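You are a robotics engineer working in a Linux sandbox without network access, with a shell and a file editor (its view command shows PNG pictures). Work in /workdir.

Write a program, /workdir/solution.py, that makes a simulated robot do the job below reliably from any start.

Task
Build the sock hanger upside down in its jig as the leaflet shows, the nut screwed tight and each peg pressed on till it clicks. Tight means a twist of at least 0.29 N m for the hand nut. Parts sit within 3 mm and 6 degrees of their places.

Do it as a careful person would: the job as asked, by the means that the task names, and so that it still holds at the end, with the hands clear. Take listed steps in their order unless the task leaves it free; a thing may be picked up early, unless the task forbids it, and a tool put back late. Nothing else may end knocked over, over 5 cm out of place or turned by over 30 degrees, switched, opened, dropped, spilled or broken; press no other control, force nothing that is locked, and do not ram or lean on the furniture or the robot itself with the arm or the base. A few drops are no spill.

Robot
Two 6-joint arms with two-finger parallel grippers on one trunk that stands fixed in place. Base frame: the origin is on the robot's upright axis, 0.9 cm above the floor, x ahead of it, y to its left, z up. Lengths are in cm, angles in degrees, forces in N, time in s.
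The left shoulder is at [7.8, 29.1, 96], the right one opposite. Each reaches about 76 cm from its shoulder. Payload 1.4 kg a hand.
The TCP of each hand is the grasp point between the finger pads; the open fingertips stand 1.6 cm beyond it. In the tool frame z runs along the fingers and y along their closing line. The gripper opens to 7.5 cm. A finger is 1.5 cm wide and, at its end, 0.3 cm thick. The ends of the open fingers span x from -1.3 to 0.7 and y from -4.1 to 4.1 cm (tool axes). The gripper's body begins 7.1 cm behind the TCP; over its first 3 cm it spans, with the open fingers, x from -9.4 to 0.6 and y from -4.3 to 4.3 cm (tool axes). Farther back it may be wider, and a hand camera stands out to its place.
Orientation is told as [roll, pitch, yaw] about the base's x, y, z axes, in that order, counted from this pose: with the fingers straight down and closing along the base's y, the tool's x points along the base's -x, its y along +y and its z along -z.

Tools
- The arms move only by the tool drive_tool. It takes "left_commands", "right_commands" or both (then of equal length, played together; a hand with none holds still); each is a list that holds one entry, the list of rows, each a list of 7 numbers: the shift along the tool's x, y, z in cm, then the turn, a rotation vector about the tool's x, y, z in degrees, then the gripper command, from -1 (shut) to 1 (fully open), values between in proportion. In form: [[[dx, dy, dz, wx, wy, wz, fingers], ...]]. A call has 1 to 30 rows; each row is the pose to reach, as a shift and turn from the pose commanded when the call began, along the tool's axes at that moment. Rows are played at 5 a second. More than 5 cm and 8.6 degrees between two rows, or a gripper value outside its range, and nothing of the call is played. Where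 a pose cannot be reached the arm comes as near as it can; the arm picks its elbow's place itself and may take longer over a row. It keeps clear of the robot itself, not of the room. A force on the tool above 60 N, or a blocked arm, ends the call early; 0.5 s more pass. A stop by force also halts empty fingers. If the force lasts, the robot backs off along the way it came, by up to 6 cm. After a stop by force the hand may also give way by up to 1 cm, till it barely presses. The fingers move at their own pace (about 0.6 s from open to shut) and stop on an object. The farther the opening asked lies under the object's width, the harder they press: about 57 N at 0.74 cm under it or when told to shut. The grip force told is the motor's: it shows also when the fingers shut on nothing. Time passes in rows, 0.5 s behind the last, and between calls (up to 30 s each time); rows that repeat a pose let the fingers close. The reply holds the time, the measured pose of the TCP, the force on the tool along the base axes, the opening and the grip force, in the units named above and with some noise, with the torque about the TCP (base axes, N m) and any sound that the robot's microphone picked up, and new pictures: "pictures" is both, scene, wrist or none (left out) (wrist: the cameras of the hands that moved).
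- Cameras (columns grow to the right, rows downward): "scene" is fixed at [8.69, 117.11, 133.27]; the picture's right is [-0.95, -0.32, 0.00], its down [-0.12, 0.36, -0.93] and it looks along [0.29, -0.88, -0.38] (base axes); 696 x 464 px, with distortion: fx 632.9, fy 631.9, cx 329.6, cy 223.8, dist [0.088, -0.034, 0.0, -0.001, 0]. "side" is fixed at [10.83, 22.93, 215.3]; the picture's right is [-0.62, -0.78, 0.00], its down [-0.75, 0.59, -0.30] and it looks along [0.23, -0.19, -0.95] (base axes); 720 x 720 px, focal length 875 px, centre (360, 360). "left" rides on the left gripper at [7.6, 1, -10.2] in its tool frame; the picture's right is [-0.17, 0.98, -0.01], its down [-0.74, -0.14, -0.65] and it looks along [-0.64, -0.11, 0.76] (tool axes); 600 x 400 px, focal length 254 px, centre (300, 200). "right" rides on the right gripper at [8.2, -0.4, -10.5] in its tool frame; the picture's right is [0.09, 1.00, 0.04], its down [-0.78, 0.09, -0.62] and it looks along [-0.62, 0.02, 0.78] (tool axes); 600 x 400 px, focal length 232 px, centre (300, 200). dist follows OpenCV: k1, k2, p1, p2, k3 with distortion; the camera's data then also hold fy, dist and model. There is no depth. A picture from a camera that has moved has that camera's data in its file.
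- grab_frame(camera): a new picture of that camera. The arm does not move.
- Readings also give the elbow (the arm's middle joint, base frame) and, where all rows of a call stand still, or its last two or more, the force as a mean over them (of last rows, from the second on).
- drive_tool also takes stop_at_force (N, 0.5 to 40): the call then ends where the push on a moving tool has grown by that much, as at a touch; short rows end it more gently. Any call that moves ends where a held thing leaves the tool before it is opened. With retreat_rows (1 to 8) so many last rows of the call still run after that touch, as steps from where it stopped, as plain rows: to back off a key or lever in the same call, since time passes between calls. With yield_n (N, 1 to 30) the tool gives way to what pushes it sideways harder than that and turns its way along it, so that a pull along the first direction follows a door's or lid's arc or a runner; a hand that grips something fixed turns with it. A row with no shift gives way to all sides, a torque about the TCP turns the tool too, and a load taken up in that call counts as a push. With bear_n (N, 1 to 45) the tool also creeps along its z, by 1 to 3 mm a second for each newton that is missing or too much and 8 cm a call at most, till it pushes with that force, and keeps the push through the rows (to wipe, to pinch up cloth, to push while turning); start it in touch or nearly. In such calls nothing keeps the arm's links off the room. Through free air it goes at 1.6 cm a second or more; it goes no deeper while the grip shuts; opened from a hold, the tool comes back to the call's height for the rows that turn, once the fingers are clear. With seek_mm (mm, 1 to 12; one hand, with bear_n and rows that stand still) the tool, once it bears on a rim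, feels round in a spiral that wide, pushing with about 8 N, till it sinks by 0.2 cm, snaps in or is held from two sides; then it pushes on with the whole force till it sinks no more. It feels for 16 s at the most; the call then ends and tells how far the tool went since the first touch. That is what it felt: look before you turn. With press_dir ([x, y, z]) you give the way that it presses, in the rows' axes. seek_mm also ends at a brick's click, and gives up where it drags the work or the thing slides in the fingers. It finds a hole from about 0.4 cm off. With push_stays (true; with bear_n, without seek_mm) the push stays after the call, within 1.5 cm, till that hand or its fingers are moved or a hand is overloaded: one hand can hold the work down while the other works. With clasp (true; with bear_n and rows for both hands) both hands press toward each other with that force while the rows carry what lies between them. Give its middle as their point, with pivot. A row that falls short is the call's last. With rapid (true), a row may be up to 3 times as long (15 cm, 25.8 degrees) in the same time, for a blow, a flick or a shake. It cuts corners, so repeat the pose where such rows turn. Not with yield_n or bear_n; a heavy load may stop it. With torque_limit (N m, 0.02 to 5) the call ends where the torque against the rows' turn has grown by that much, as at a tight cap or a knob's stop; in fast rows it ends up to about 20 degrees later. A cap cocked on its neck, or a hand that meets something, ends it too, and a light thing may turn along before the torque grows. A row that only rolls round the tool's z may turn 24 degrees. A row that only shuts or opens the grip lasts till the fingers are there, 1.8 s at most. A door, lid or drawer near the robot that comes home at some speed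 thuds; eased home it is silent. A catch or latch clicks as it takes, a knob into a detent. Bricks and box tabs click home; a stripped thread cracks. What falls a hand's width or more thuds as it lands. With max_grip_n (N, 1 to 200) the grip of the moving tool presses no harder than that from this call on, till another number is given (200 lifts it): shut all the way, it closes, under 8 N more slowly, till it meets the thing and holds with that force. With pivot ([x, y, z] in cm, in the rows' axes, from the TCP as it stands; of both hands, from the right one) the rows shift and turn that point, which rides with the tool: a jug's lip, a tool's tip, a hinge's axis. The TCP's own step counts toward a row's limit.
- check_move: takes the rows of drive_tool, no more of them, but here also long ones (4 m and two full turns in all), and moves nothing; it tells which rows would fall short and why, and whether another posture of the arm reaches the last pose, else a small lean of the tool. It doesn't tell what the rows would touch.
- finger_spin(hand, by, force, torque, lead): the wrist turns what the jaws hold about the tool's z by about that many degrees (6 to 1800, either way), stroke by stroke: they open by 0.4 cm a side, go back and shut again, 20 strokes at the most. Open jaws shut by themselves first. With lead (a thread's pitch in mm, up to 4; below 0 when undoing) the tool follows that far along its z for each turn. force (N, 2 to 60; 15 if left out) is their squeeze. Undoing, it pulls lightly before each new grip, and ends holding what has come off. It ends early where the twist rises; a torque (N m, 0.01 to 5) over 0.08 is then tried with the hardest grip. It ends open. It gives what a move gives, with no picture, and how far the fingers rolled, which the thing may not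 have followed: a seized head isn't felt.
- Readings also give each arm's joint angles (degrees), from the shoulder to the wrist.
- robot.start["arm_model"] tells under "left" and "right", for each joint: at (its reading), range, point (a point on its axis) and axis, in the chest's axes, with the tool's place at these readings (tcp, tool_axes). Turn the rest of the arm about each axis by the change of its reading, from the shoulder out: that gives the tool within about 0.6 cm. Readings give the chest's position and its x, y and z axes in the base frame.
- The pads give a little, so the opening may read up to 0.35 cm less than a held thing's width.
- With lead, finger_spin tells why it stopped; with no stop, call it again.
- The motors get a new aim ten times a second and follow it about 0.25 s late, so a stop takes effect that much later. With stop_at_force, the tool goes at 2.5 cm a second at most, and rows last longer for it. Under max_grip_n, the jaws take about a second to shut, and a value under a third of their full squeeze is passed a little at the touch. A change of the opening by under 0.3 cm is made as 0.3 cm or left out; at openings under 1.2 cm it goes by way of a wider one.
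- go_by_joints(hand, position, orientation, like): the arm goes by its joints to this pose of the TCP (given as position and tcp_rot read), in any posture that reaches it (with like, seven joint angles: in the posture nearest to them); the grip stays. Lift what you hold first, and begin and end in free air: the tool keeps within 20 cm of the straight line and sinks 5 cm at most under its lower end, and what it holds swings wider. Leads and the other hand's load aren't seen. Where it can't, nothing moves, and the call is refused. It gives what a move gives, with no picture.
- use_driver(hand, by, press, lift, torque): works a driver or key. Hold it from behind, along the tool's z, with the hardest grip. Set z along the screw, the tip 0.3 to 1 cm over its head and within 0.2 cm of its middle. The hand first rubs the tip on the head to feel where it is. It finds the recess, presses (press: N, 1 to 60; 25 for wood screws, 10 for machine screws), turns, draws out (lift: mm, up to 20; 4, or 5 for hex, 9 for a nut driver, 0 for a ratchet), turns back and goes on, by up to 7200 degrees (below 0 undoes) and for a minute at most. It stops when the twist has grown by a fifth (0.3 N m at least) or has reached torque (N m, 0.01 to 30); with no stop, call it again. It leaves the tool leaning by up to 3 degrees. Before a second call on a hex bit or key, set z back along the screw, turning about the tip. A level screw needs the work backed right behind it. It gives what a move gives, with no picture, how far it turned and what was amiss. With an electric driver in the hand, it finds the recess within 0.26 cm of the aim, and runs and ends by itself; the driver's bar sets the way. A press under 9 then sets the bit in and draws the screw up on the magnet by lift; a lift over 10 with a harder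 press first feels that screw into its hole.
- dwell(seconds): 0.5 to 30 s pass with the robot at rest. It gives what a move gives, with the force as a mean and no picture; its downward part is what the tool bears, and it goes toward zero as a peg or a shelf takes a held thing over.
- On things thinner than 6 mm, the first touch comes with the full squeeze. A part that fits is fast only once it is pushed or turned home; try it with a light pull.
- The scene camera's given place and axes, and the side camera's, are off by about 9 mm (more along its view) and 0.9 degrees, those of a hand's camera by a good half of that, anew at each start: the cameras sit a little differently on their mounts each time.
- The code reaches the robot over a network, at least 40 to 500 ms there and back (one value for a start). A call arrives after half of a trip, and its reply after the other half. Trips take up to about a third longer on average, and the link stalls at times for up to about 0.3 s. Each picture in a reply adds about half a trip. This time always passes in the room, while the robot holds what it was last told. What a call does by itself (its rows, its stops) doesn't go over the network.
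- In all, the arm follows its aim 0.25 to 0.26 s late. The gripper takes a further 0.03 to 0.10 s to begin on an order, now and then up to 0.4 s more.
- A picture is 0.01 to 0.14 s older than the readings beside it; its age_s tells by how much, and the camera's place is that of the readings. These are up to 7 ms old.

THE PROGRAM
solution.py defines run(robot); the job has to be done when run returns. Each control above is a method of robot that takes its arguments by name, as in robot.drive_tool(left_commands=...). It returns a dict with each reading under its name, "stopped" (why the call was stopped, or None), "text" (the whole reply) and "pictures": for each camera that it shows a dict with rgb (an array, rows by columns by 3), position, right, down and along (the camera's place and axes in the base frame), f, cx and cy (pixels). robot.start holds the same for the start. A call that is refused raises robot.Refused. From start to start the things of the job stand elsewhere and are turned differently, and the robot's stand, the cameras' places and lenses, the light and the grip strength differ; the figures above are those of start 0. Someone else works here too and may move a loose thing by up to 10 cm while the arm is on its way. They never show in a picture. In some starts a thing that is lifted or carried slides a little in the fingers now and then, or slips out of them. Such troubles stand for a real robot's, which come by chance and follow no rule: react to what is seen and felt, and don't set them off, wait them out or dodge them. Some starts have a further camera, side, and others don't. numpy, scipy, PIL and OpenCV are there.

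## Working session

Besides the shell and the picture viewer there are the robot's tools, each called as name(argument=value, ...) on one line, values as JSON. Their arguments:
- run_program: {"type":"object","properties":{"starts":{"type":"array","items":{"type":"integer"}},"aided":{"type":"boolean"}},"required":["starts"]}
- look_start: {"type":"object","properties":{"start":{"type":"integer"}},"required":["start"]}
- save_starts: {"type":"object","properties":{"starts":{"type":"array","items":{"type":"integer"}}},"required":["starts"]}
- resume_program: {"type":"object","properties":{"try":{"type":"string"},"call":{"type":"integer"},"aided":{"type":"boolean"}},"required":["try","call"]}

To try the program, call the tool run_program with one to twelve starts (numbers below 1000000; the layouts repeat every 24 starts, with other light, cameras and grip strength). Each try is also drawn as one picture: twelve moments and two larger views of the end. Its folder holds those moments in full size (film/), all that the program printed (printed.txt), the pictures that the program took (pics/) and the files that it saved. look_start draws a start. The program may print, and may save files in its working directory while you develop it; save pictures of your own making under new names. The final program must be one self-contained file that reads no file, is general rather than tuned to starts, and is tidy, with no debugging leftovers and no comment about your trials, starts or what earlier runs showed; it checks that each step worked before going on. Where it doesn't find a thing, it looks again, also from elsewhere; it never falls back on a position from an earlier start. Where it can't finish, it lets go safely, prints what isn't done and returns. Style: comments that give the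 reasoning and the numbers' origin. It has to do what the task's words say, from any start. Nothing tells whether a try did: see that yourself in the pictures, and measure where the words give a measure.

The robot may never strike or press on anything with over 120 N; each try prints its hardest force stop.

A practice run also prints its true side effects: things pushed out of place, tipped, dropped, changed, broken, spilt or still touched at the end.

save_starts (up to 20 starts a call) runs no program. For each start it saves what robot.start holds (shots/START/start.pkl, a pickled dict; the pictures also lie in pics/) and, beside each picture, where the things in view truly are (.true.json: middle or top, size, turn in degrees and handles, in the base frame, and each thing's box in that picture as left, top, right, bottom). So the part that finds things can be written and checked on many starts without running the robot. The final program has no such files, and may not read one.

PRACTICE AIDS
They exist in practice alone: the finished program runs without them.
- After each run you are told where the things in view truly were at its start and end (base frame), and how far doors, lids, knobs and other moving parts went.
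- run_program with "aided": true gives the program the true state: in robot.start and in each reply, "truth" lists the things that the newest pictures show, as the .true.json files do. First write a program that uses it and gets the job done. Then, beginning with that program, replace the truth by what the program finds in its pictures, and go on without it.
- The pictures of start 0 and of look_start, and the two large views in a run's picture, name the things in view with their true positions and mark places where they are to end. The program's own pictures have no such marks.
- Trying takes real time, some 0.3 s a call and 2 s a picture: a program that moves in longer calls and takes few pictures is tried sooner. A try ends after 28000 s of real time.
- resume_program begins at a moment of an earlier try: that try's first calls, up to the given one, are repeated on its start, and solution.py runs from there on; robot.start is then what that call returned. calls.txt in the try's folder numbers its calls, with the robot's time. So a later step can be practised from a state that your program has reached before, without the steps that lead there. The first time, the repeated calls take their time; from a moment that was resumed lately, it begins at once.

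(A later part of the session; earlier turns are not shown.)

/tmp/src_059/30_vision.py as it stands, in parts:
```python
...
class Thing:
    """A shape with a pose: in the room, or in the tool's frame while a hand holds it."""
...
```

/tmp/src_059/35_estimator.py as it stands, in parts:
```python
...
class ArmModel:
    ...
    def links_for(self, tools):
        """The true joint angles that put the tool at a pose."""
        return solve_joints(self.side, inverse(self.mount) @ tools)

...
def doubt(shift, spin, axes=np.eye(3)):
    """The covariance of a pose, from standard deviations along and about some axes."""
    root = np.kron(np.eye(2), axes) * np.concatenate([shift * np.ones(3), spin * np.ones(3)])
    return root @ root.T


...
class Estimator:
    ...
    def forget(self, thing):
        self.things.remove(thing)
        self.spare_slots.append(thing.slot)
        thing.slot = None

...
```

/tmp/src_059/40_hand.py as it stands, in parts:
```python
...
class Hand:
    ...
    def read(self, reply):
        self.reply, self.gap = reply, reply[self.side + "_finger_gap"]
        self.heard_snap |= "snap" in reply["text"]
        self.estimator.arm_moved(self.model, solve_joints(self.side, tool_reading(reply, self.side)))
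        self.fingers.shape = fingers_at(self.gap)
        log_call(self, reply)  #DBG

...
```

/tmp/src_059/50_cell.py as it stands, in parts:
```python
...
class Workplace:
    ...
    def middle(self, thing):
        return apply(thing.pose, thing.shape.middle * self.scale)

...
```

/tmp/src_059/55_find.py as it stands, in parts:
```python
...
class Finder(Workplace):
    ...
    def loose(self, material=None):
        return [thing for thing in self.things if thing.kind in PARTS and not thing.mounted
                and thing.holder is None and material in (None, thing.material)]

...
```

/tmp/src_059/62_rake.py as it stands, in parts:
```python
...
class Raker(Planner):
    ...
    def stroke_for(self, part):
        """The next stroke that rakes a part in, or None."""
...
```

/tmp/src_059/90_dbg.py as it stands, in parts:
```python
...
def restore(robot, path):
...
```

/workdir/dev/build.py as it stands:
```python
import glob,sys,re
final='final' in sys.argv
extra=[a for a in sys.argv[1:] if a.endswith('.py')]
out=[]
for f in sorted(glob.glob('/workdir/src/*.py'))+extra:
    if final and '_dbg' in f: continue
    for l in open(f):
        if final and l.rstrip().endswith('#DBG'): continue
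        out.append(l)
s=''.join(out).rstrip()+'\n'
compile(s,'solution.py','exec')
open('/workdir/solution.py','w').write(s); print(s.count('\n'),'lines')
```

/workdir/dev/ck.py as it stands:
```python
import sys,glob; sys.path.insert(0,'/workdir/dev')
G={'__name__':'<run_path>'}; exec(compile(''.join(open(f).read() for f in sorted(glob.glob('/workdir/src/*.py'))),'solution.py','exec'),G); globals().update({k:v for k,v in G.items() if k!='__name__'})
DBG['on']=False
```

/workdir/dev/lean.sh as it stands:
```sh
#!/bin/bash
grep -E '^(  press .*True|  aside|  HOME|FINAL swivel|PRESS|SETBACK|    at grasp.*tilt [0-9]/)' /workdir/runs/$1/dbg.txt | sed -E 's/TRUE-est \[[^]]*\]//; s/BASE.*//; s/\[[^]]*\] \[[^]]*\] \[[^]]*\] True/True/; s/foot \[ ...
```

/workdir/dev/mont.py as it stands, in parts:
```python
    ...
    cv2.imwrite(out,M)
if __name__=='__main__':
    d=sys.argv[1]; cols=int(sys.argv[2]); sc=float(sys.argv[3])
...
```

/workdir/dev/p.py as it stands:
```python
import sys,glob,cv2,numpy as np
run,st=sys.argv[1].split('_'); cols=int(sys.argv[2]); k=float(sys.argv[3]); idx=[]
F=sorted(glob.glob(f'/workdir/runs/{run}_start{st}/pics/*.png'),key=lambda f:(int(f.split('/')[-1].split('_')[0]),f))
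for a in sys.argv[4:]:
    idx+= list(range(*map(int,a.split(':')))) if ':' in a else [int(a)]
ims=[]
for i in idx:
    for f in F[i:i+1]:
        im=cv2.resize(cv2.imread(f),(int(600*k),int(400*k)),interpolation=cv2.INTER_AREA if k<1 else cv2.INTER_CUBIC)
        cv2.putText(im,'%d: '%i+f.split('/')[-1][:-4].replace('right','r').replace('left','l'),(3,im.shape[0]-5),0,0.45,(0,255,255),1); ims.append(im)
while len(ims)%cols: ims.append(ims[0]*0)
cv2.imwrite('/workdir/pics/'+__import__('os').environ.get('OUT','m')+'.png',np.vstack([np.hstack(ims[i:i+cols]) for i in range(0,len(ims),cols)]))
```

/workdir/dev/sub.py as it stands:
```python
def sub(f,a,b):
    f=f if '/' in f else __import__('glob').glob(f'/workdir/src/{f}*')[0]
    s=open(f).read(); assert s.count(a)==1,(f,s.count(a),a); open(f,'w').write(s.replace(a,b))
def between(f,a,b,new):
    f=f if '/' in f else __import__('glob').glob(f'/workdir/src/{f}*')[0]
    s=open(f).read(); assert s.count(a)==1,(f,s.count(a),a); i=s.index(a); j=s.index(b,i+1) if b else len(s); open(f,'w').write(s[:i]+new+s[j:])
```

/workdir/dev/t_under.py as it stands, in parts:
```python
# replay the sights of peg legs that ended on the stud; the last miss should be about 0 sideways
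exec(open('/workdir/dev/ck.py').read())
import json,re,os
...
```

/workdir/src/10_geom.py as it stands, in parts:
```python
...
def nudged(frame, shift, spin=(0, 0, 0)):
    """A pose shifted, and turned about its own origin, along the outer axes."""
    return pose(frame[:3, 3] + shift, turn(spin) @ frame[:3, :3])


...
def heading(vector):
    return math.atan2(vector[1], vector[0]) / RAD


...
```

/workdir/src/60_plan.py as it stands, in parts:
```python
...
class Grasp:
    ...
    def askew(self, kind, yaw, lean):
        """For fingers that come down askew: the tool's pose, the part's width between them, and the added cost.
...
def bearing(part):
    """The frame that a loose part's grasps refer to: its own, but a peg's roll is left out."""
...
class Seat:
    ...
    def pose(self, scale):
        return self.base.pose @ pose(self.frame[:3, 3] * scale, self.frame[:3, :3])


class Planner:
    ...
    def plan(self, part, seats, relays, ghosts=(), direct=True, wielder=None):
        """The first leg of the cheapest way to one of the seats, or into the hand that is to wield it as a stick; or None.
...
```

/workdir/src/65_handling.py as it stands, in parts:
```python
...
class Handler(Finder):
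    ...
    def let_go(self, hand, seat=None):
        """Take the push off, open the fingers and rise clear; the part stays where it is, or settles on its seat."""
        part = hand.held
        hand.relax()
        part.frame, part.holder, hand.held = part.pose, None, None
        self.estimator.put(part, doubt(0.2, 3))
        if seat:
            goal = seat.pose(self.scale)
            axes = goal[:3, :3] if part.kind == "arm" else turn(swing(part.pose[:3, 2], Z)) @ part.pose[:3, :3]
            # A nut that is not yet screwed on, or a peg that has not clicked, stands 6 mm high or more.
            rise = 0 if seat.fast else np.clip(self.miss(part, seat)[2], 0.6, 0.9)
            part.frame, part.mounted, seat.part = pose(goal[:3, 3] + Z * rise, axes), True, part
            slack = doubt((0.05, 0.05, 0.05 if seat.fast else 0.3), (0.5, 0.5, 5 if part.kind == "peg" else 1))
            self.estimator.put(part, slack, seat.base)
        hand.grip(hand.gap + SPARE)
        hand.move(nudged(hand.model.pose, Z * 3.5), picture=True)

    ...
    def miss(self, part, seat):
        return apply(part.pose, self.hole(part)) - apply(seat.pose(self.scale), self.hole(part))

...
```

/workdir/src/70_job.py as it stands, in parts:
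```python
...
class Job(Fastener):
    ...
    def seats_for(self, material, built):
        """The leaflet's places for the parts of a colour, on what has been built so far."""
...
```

```bash
cd /workdir; cat > /tmp/e.py <<'E'
exec(open('/workdir/dev/sub.py').read())
sub('65','''            # A nut that is not yet screwed on, or a peg that has not clicked, stands 6 mm high or more.
            rise = 0 if seat.fast else np.clip(self.miss(part, seat)[2], 0.6, 0.9)
''','''            rise = 0 if seat.fast else {"nut": 0.85, "peg": 0.6}[part.kind]  # till it is screwed on, or has clicked
''')
E
python /tmp/e.py; python dev/build.py >/dev/null; for s in 21 85; do grep -E '^(CLEAR|PICK|  RAKED|SETBACK|SAVED)' runs/060_start$s/dbg.txt | sed -E 's/TRUE-est \[[^]]*\]//' | cut -c1-150; done; cat dev/plot.py | head -n 30; cat dev/t_brute.py | head -n 40
```

```text
SAVED stock clock 85.9
CLEAR? dark [ 45.85 -20.43  74.59] 1.7 0.8
PICK nut dark right (0, 0.3, 0, 12) (15, 0) [ 45.85 -20.43  74.59] cost 7.8 relay
SAVED ready0 clock 108.0
CLEAR? yellow [ 21.16 -16.89  74.66] None None
PICK arm teal left (3.6, 0.22, 0, -24) (0, 0) [33.75 13.63 73.81] cost 1.6 relay
  RAKED [1.49 8.47 0.  ]  tilt 93/93 yaw 177.0/6 foot [73.6, 75.5] yaw before -161 [-57.  20.  37. -22. -32.  -5.]
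SAVED ready1 clock 192.6
CLEAR? yellow [ 31.31 -26.83  75.46] 1.4 1.2
PICK peg yellow right (2.85, -0.47, 180, 34) (0, 0) [ 31.31 -26.83  75.46] cost 9.6 relay
SAVED ready2 clock 227.1
CLEAR? yellow [ 21.05 -10.24  74.89] None None
PICK arm teal left (-4.2, 0.22, 180, -24) (0, 0) [36.89  8.1  73.88] cost 1.5 relay
SAVED ready3 clock 283.1
CLEAR? yellow [ 21.04 -10.23  74.9 ] None None
CLEAR? blue [ 40.8  -30.22  75.65] 8.0 3.3
PICK peg blue right (3.7, -0.42, 180, 12) (10, 0) [ 40.8  -30.22  75.65] cost 12.5 relay
SAVED ready4 clock 337.6
SAVED stock clock 89.8
CLEAR? blue [41.46 -6.12 76.31] 0.7 0.6
PICK peg blue left (2.85, -0.47, 180, 24) (0, 0) [41.46 -6.12 76.31] cost 8.2 relay
SAVED ready0 clock 118.5
CLEAR? blue [59.06 -3.56 76.2 ] 5.3 4.2
PICK peg blue right (2.85, -0.47, 180, 34) (-10, 0) [59.06 -3.56 76.2 ] cost 13.5 relay
SAVED ready1 clock 151.2
SETBACK the peg is not where it was
SAVED ready2 clock 163.8
CLEAR? blue [ 78.29 -22.45  75.42] None None
PICK arm teal right (3.6, 0.22, 0, -24) (0, 0) [21.93 20.16 74.59] cost 4.9 relay
  RAKED [-4.3  -7.45  0.  ]  tilt 93/93 yaw -138.0/-14 foot [74.2, 76.2] yaw before 170 [  2.  47.  -3. -24.   2.  -1.]
  RAKED [-6.59 -5.53  0.  ]  tilt 93/93 yaw -150.0/-22 foot [74.2, 76.2] yaw before -138 [  2.  44.   6. -29.  15. -30.]
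SAVED ready3 clock 264.5
import numpy as np,cv2
def plot(series,xr,yr,size=(420,330),title='',grid=(1,1)):
    im=np.full((size[1],size[0],3),255,np.uint8)
    f=lambda x,y:(int((x-xr[0])/(xr[1]-xr[0])*size[0]),int((yr[1]-y)/(yr[1]-yr[0])*size[1]))
    for x in np.arange(np.ceil(xr[0]/grid[0])*grid[0],xr[1],grid[0]): cv2.line(im,f(x,yr[0]),f(x,yr[1]),(150,)*3 if abs(x)<1e-9 else (225,)*3,1)
    for y in np.arange(np.ceil(yr[0]/grid[1])*grid[1],yr[1],grid[1]): cv2.line(im,f(xr[0],y),f(xr[1],y),(150,)*3 if abs(y)<1e-9 else (225,)*3,1)
    for X,Y,c in series:
        for x,y in zip(X,Y): cv2.circle(im,f(x,y),2,c,-1,cv2.LINE_AA)
    cv2.putText(im,title,(5,15),0,.5,(0,0,0),1); cv2.rectangle(im,(0,0),(size[0]-1,size[1]-1),(0,0,0),1)
    return im
import sys; sys.argv=sys.argv[:1]
exec(open('/workdir/dev/t_plan.py').read())
for n,at in ((10,(60,6)),(24,(59,12)),(24,(60,6)),(31,(72,-4)),(37,(68,0)),(6,(69,-8))):
    W=world(n); p=min([p for p in W.loose() if p.kind=='peg'],key=lambda p:norm(W.middle(p)[:2]-at)); m=W.middle(p); py=heading(p.pose[:3,2])
    print(n,p.material,m,'yaw %.0f'%py,[(round(norm((m-M)[:2])),round(heading(m-M))) for M in MOUNT.values()])
    for lean in (0,-12,12,-24,24):
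      R=[]
      for h in W.hands:
        obs=[o for o in W.obstacles(h,p) if o.kind not in PARTS]
        for yaw in range(-180,180,10):
          for tilt in range(-12,53,4):
            for dx in (-1.8,0,1.8):
                g=Grasp(0,-0.45,0.6,0,tilt,1.6,0); sk=abs((yaw-py+90)%180-90)
                if dx and sk>40: continue
                gap=min((1.6+2.6*math.sin(sk*RAD))/max(math.cos(sk*RAD),.01),5.5)+1.3
                t=pose(m+p.pose[:3,2]*dx+Z*gap/2*abs(math.sin(lean*RAD)),turn(Z*yaw)@turn(X*lean))@g.tool
                if joint_room(h.model.links_for(t))<0: continue
                c=W.planner.cost_of(h,t,(gap,1.6),obs,0)
                if c<math.inf: R.append((round(c,1),h.side[0],yaw,round(sk),tilt,dx))
      print('   lean',lean,len(R),sorted(R)[:7])
```

```bash
cd /workdir; cat > dev/t_late.py <<'E'
exec(open('/workdir/dev/ck.py').read())
import time
def show(l): return l and (l.hand.side,l.grasp.label,l.skew,'cost %.1f risk %.1f'%(l.cost,l.risk),bool(l.seat))
def built(W,upto):
    b={}
    for m,(kind,count) in KIT.items():
        seats=b[m]=W.seats_for(m,b)
        if m==upto: return seats
        for p in W.loose(m): W.estimator.forget(p)
        for s in seats:
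            s.part=Thing(kind,SHAPES[kind],m,s.pose(W.scale)); s.part.mounted=True; W.estimator.put(s.part,doubt(.1,1))
if __name__=='__main__':
  rng=np.random.default_rng(0)
  for k in range(7):
    W,=restore(None,'runs/060_start85/ready3.pkl'); DBG['on']=False
    seats=built(W,'red'); p=W.loose('red')[0]
    if k: p.frame=nudged(p.frame,rng.normal(0,.3,3)*(1,1,0),Z*rng.normal(0,2))
    t=time.time(); l=W.planner.plan(p,seats,True)
    print(W.middle(p),'%.0f'%heading(p.pose[:3,2]),show(l),l and l.hand.model.links_for(bearing(p)@l.grasp.askew('peg',*l.skew)[0]).round(),'%.1f s'%(time.time()-t), [t.position for t in W.things if t.kind=='leaflet'])
  print(W.planner.stroke_for(p))
E
python dev/t_late.py; python dev/p.py 059_85 2 1.0 22 18; ls runs/059_start85/pics/*.png | sed 's/.*\///' | sort -n | tail -n 3; tail -n 130 runs/059_start85/calls.txt | awk '{printf "%s ", $2}'; python - <<'E'
import cv2,numpy as np
a=cv2.imread('/workdir/pics/m.png'); b=cv2.imread('/workdir/runs/059_start85/film.png')[600:,:]
cv2.imwrite('/workdir/pics/m.png',np.vstack([a,cv2.resize(b,(1200,375))]))
E
```

```text
[65.46  1.03 74.77] -47 ('left', (0.8, -0.55, 0, 48), (0, 0), 'cost 12.2 risk 4.1', False) [-22.  73. -41.  16. -18.  18.] 0.3 s [array([69.86, 13.65, 74.58])]
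[65.51  0.99 74.77] -47 ('left', (0.8, -0.55, 0, 48), (0, 0), 'cost 12.3 risk 4.2', False) [-22.  73. -41.  16. -18.  18.] 0.2 s [array([69.86, 13.65, 74.58])]
[65.37  1.2  74.77] -45 ('left', (0.8, -0.55, 0, 48), (0, 0), 'cost 12.0 risk 3.9', False) [-22.  72. -39.  14. -16.  17.] 0.2 s [array([69.86, 13.65, 74.58])]
[65.25  0.65 74.77] -47 ('left', (0.8, -0.55, 0, 48), (0, 0), 'cost 15.7 risk 7.6', False) [-23.  73. -41.  16. -17.  18.] 0.3 s [array([69.86, 13.65, 74.58])]
[64.71  0.91 74.77] -49 ('left', (2.6, 0.15, 0, 48), (20, -15), 'cost 21.3 risk 11.6', False) [-22.  74. -43.  14. -14.  -6.] 0.6 s [array([69.86, 13.65, 74.58])]
[65.37  1.   74.77] -45 ('left', (0.8, -0.55, 0, 48), (0, 0), 'cost 12.6 risk 4.5', False) [-23.  72. -39.  14. -16.  16.] 0.2 s [array([69.86, 13.65, 74.58])]
[65.45  1.46 74.77] -47 ('left', (0.8, -0.55, 0, 48), (0, 0), 'cost 11.8 risk 3.7', False) [-22.  72. -39.  15. -17.  18.] 0.2 s [array([69.86, 13.65, 74.58])]
None
937_right.png
948_right.png
951_right.png
1440.5 1441.3 1442.1 1443.7 1443.8 1444.8 1445.8 1447.2 1455.5 1456.8 1458.2 1466.9 1467.9 1469.1 1476.8 1478.1 1479.1 1486.5 1487.7 1488.7 1496.3 1497.3 1498.3 1506.5 1507.5 1508.5 1516.6 1517.6 1518.6 1526.8 1527.8 1528.8 1537.0 1538.0 1539.0 1547.1 1548.1 1549.1 1557.5 1558.5 1559.5 1567.6 1568.6 1569.6 1578.0 1579.0 1580.0 1588.4 1589.4 1590.4 1598.9 1599.9 1600.9 1609.1 1610.1 1611.2 1619.4 1620.4 1621.5 1629.9 1630.9 1631.9 1640.5 1641.6 1642.6 1651.2 1652.2 1653.2 1661.9 1662.9 1663.9 1672.7 1673.7 1674.7 1683.7 1684.7 1685.7 1694.8 1695.8 1696.8 1705.5 1706.5 1707.5 1715.8 1716.8 1717.8 1726.2 1727.2 1728.3 1736.7 1737.7 1738.7 1747.1 1748.1 1749.1 1757.4 1758.4 1759.5 1767.6 1768.6 1769.7 1778.5 1779.5 1780.5 1788.9 1789.9 1790.9 1799.2 1800.2 1801.2 1810.1 1811.1 1812.1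 1820.6 1821.6 1822.7 1831.7 1832.7 1833.7 1842.4 1843.4 1844.4 1853.3 1854.3 1855.4 1864.3 1865.3 1866.3 1870.1 1872.2 
```

View /workdir/pics/m.png

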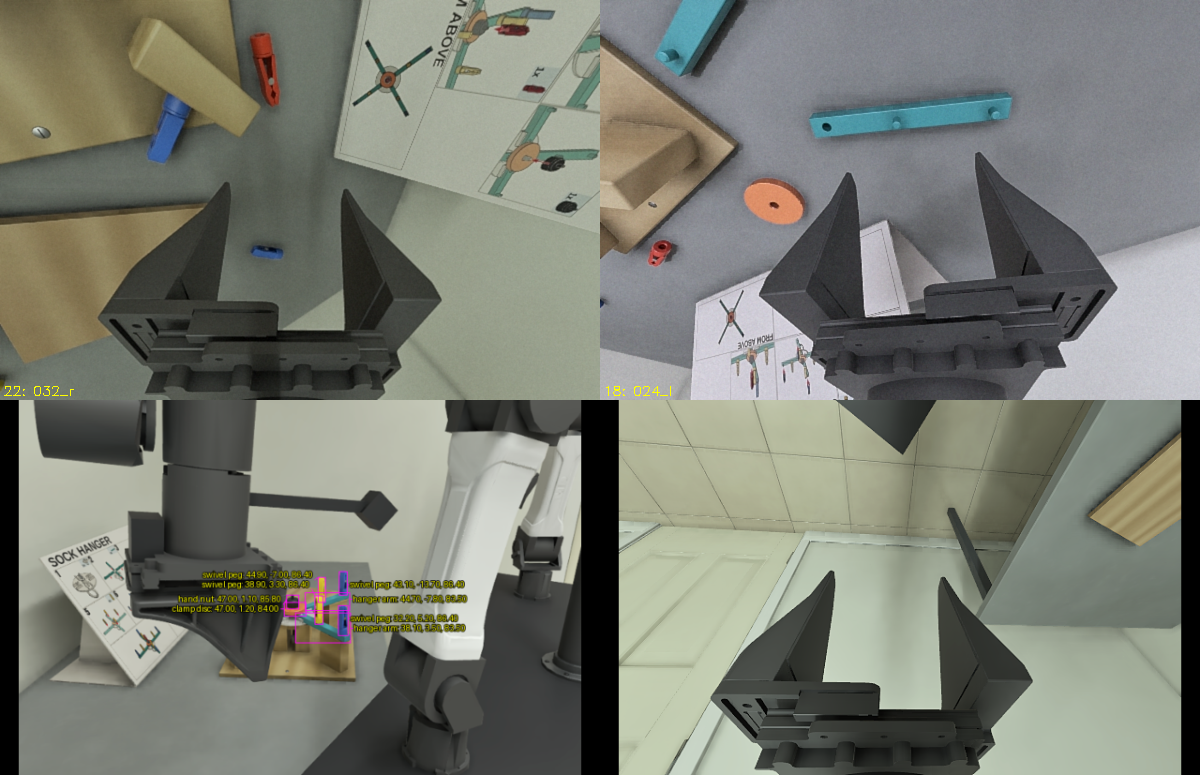

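```bash
cd /workdir; wc -l src/*; cat src/70_job.py
```

```text
   155 src/10_geom.py
   105 src/20_shape.py
    64 src/25_kit.py
   276 src/30_vision.py
   180 src/35_estimator.py
   317 src/40_hand.py
   154 src/50_cell.py
   383 src/55_find.py
   268 src/60_plan.py
   153 src/62_rake.py
   319 src/65_handling.py
   207 src/68_fasten.py
   236 src/70_job.py
   123 src/90_dbg.py
  2940 total

# ---------------------------------------------------------------------------
# The job, in the leaflet's order: the arms on the hub's pins, the disc, the
# nut, yellow pegs on the inner studs, blue ones on the outer, red on the nut
# ---------------------------------------------------------------------------

class Job(Fastener):
    RISKY = 11  # what a grip costs whose fingers come down 40 degrees askew, or brush another part

    def __init__(self, robot):
        super().__init__(robot)
        self.planner, self.seats, self.troubles = Raker(self), {}, (Setback, robot.Refused)
        self.ready, self.strokes_left = set(), 50

    def seats_for(self, material, built):
        """The leaflet's places for the parts of a colour, on what has been built so far."""
        if material == "teal":
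            places = [(self.hub, pose(axes=turn(Z * 90 * k)) @ pose(X * (PIN_RADIUS - ARM_HOLE))) for k in range(4)]
        elif material == "orange":
            places = [(self.hub, pose(Z * ARM_HEIGHT))]
        elif material == "dark":
            places = [(built["orange"][0].part, pose(Z * DISC_HEIGHT))]
        elif material == "red":
            places = [(built["dark"][0].part, pose(Z * NUT_HEIGHT))]
        else:
            places = [(arm.part, pose((ARM_STUDS[material], 0, ARM_HEIGHT))) for arm in built["teal"]]
        return [Seat(*place) for place in places]

    def confirm(self, hand, seat):
        """Check that a part shows on its seat, from other sides too if need be. If not, it is loose again, or lost."""
        part, picture = seat.part, hand.picture()
        for attempt in range(4):
            if attempt:
                hand, picture = self.inspect(self.middle(part))
            for thing in (self.jig, seat.base):
                self.track(hand, picture, thing)
            there, free = (self.fit(hand, picture, part, doubt(slack, 8 * slack)) for slack in (0, 0.4))
            shift = norm(apply(free.pose, self.hole(part)) - apply(there.start, self.hole(part)))
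            moved = free.support > 0.7 and free.merit > there.merit + 0.12
            askew = moved and shift > {"peg": 0.7, "nut": 1.2}.get(part.kind, 0.4)  # less, and its pin may still hold it
            dbg("  CONFIRM", "%.2f/%.2f %.2f/%.2f shift %.2f" % (there.support, free.support, there.merit, free.merit, shift), truth_of(part, self.scale))  #DBG
            if askew and attempt:
                break
            if moved and not askew and part.kind in ("peg", "nut"):  # till they are fast, one may lean, the other stand high
                part.frame = free.pose if part.kind == "peg" else nudged(part.pose, Z * (free.pose - part.pose)[2, 3])
                self.estimator.put(part, doubt(0.2, 3), seat.base)
            if not askew and self.track(hand, picture, part) or part.kind == "peg" and seat.fast:
                return
        seat.part, seat.fast, part.mounted = None, False, False
        if askew:
            part.frame = free.pose
            self.estimator.put(part, doubt(0.2, 3), seat.base)
        else:
            self.lose(part)
        raise Setback(f"the {part.kind} did not stay on its seat")

    def mount(self, leg):
        hand, part, seat = leg.hand, leg.part, leg.seat
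        part.kind = KIT[part.material][0]  # however it stood
        if part.kind == "peg":
            seat.fast = self.plug(leg)
        else:
            self.thread(leg)
        if part.kind in ("arm", "disc"):
            self.lower(leg)
            seat.fast = True
        self.let_go(hand, seat)
        self.confirm(hand, seat)

    def carry(self, leg):
        style = leg.hand, leg.grasp.yaw, leg.grasp.tilt
        toll = self.planner.mistrust[style] + 3
        self.planner.mistrust[style] += toll  # it stays only if the leg fails
        self.pick(leg)
        if leg.seat:
            self.mount(leg)
            self.planner.mistrust.clear()
        else:
            if leg.end is not None:
                self.lay_down(leg.hand, leg.end)
            self.planner.mistrust[style] -= toll

    def rake(self, part, seats):
        """Slide a part along till it is easy to grip; tells whether there was a way to."""
        raked = False
        while part and self.strokes_left and (stroke := self.planner.stroke_for(part)):
            raked = True
            self.strokes_left -= 1
            if stroke.fetch:
                self.planner.mistrust[stroke.hand] += 0.5  # if it gets nowhere, the other hand is to try
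                self.carry(stroke.fetch)
            elif (part := self.stroke(part, stroke)) and (leg := self.planner.plan(part, seats, True)) and leg.risk < self.RISKY - 3:
                break
        for hand in self.hands:
            if hand.held:
                self.lay_down(hand, self.planner.spot_for(hand))
        return raked

    def make_ready(self):
        """Clear the jig, and fetch what is out of reach or would be once the hanger stands; tells whether all is ready."""
        built, ghosts = {}, []
        for material, (kind, count) in KIT.items():
            self.gather(material, count)
            seats = built[material] = self.seats_for(material, built)
            for seat in seats:
                seat.part = Thing(kind, SHAPES[kind], material, seat.pose(self.scale))
                seat.part.mounted = True
                ghosts.append(seat.part)
            for part in self.loose(material):
                if part not in self.ready and self.fetch(part, seats, ghosts):
                    return False
                self.ready.add(part)
        return True

    def fetch(self, part, seats, ghosts):
        """Take a part a step toward the open table if it lies in the jig, or badly; tells whether it did."""
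        later, in_jig = self.planner.plan(part, seats, True, ghosts), self.heights(self.middle(part)[None], ("jig",))[0]
        hemmed_in = in_jig or not later or later.risk > 5 and norm(part.position - self.jig.position) < 22
        now = hemmed_in and self.planner.plan(part, seats, True, direct=False)
        if hemmed_in: dbg("CLEAR?", part.material, part.position, later and round(later.risk, 1), now and round(now.risk, 1))  #DBG
        leg = now if now and (in_jig or not later or later.risk > now.risk + 3) else later
        if (not leg or leg.risk > self.RISKY) and self.rake(part, seats):
            return True
        if leg is not later:
            self.carry(leg)
        return leg is not later

    def advance(self, material, seats):
        """Take a loose part of a colour one step toward one of these seats."""
        self.gather(material, len(seats), 1)
        parts = self.loose(material)
        # Far seats first: the hand has to reach over the near ones.
        for seat in sorted(seats, key=lambda seat: -norm(seat.pose(self.scale)[:2, 3])):
            for relays, limit in ((False, 9), (True, math.inf)):
                legs = [self.planner.plan(part, [seat], relays) for part in parts]
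                legs = [leg for leg in legs if leg and leg.cost < limit]
                if legs:
                    leg = min(legs, key=lambda leg: leg.cost)
                    if leg.risk < self.RISKY + 3 or not self.rake(leg.part, seats):
                        self.carry(leg)
                    return
        if not any(self.rake(part, seats) for part in parts):
            raise Setback(f"no {material} {KIT[material][0]} is in sight and in reach")

    def find_hanger(self):
        """Make sure, from several sides if need be, that the hanger still sits in its jig."""
        for _ in range(5):
            hand, _ = self.inspect(self.hub.position + Z * 2)
            self.rattle(5)
            self.hanger_seen = any(self.look(hand, [self.jig] + self.hanger)[1:])
            if self.hanger_seen:
                return True
        raise Mishap("the hanger has left its jig")

    def fill(self, material):
        """Take the next step with the parts of a colour; tells whether they are all fast on their seats."""
        if not self.hanger_seen and len(self.hanger) > 1:  # the bare white hub may be lost in glare
            self.find_hanger()
        seats = self.seats.setdefault(material, self.seats_for(material, self.seats))
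        for seat in seats:
            if seat.part and not seat.fast:
                if seat.tried:
                    self.confirm(self.inspect(seat.part.position)[0], seat)
                seat.tried = True
                seat.fast = self.tighten(seat) if seat.part.kind == "nut" else self.press_home(seat)
                break
        else:
            if not all(seat.part for seat in seats):
                self.advance(material, [seat for seat in seats if seat.part is None])
        checkpoint(self, material + str(sum(bool(seat.part) + bool(seat.fast) for seat in seats) / 2))  #DBG
        return all(seat.fast for seat in seats)

    def recover(self):
        """Lift the hands out of trouble, and lay down what they still hold."""
        for hand in self.hands:
            if not hand.parked:
                hand.relax()
                if not hand.held and hand.opening < hand.gap + 0.1:
                    hand.grip(hand.gap + SPARE)
                hand.move(nudged(hand.model.pose, Z * np.clip(self.table + 20 - hand.model.pose[2, 3], 0, 3.5)))
            if hand.held and hand.gap < 0.2:
                self.lose(hand.held)
                hand.held = None
            elif hand.held:
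                self.lay_down(hand, self.planner.spot_for(hand))

    def persist(self, step, *arguments):
        """Repeat a step till it tells that it is done; after a setback, get clear first."""
        setback = None
        for _ in range(40):
            try:
                if setback:
                    self.recover()
                setback = None
                if step(*arguments):
                    return
            except self.troubles as trouble:
                setback = trouble
                dbg("SETBACK", setback); DBG["setbacks"] += 1; assert DBG["setbacks"] < DBG["most"]  #DBG
        raise setback or Setback("it makes no headway")

    def build(self):
        for step in (self.survey, self.take_stock, self.make_ready):
            self.persist(step)
        for material in KIT:
            self.persist(self.fill, material)
        self.persist(self.find_hanger)

    def withdraw(self):
        """Put down what is still held, and park both hands clear of the work."""
        self.recover()
        for hand in self.hands:
            if not hand.parked:
                self.travel(hand, hand.park)
        return True

    def undone(self):
        counts = {material: count - sum(seat.fast for seat in self.seats.get(material, ())) for material, (_, count) in KIT.items()}
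        return ", ".join(f"{count} {material} {KIT[material][0]}(s)" for material, count in counts.items() if count)


def run(robot):
    job = Job(robot)
    try:
        job.build()
        print("The sock hanger is built: the nut is tight and every peg is home.")
    except Exception as trouble:  # whatever it is, the hands still have to let go and get clear
        print(f"Stopped ({trouble}). Not fixed in place: {job.undone()}.")
        import traceback; traceback.print_exc(file=sys.stdout)  #DBG
    try:
        job.persist(job.withdraw)
    except Exception as trouble:
        print(f"The hands are not parked ({trouble}).")
        import traceback; traceback.print_exc(file=sys.stdout)  #DBG
    final_truth(robot)  #DBG
    flush_pic()  #DBG
```

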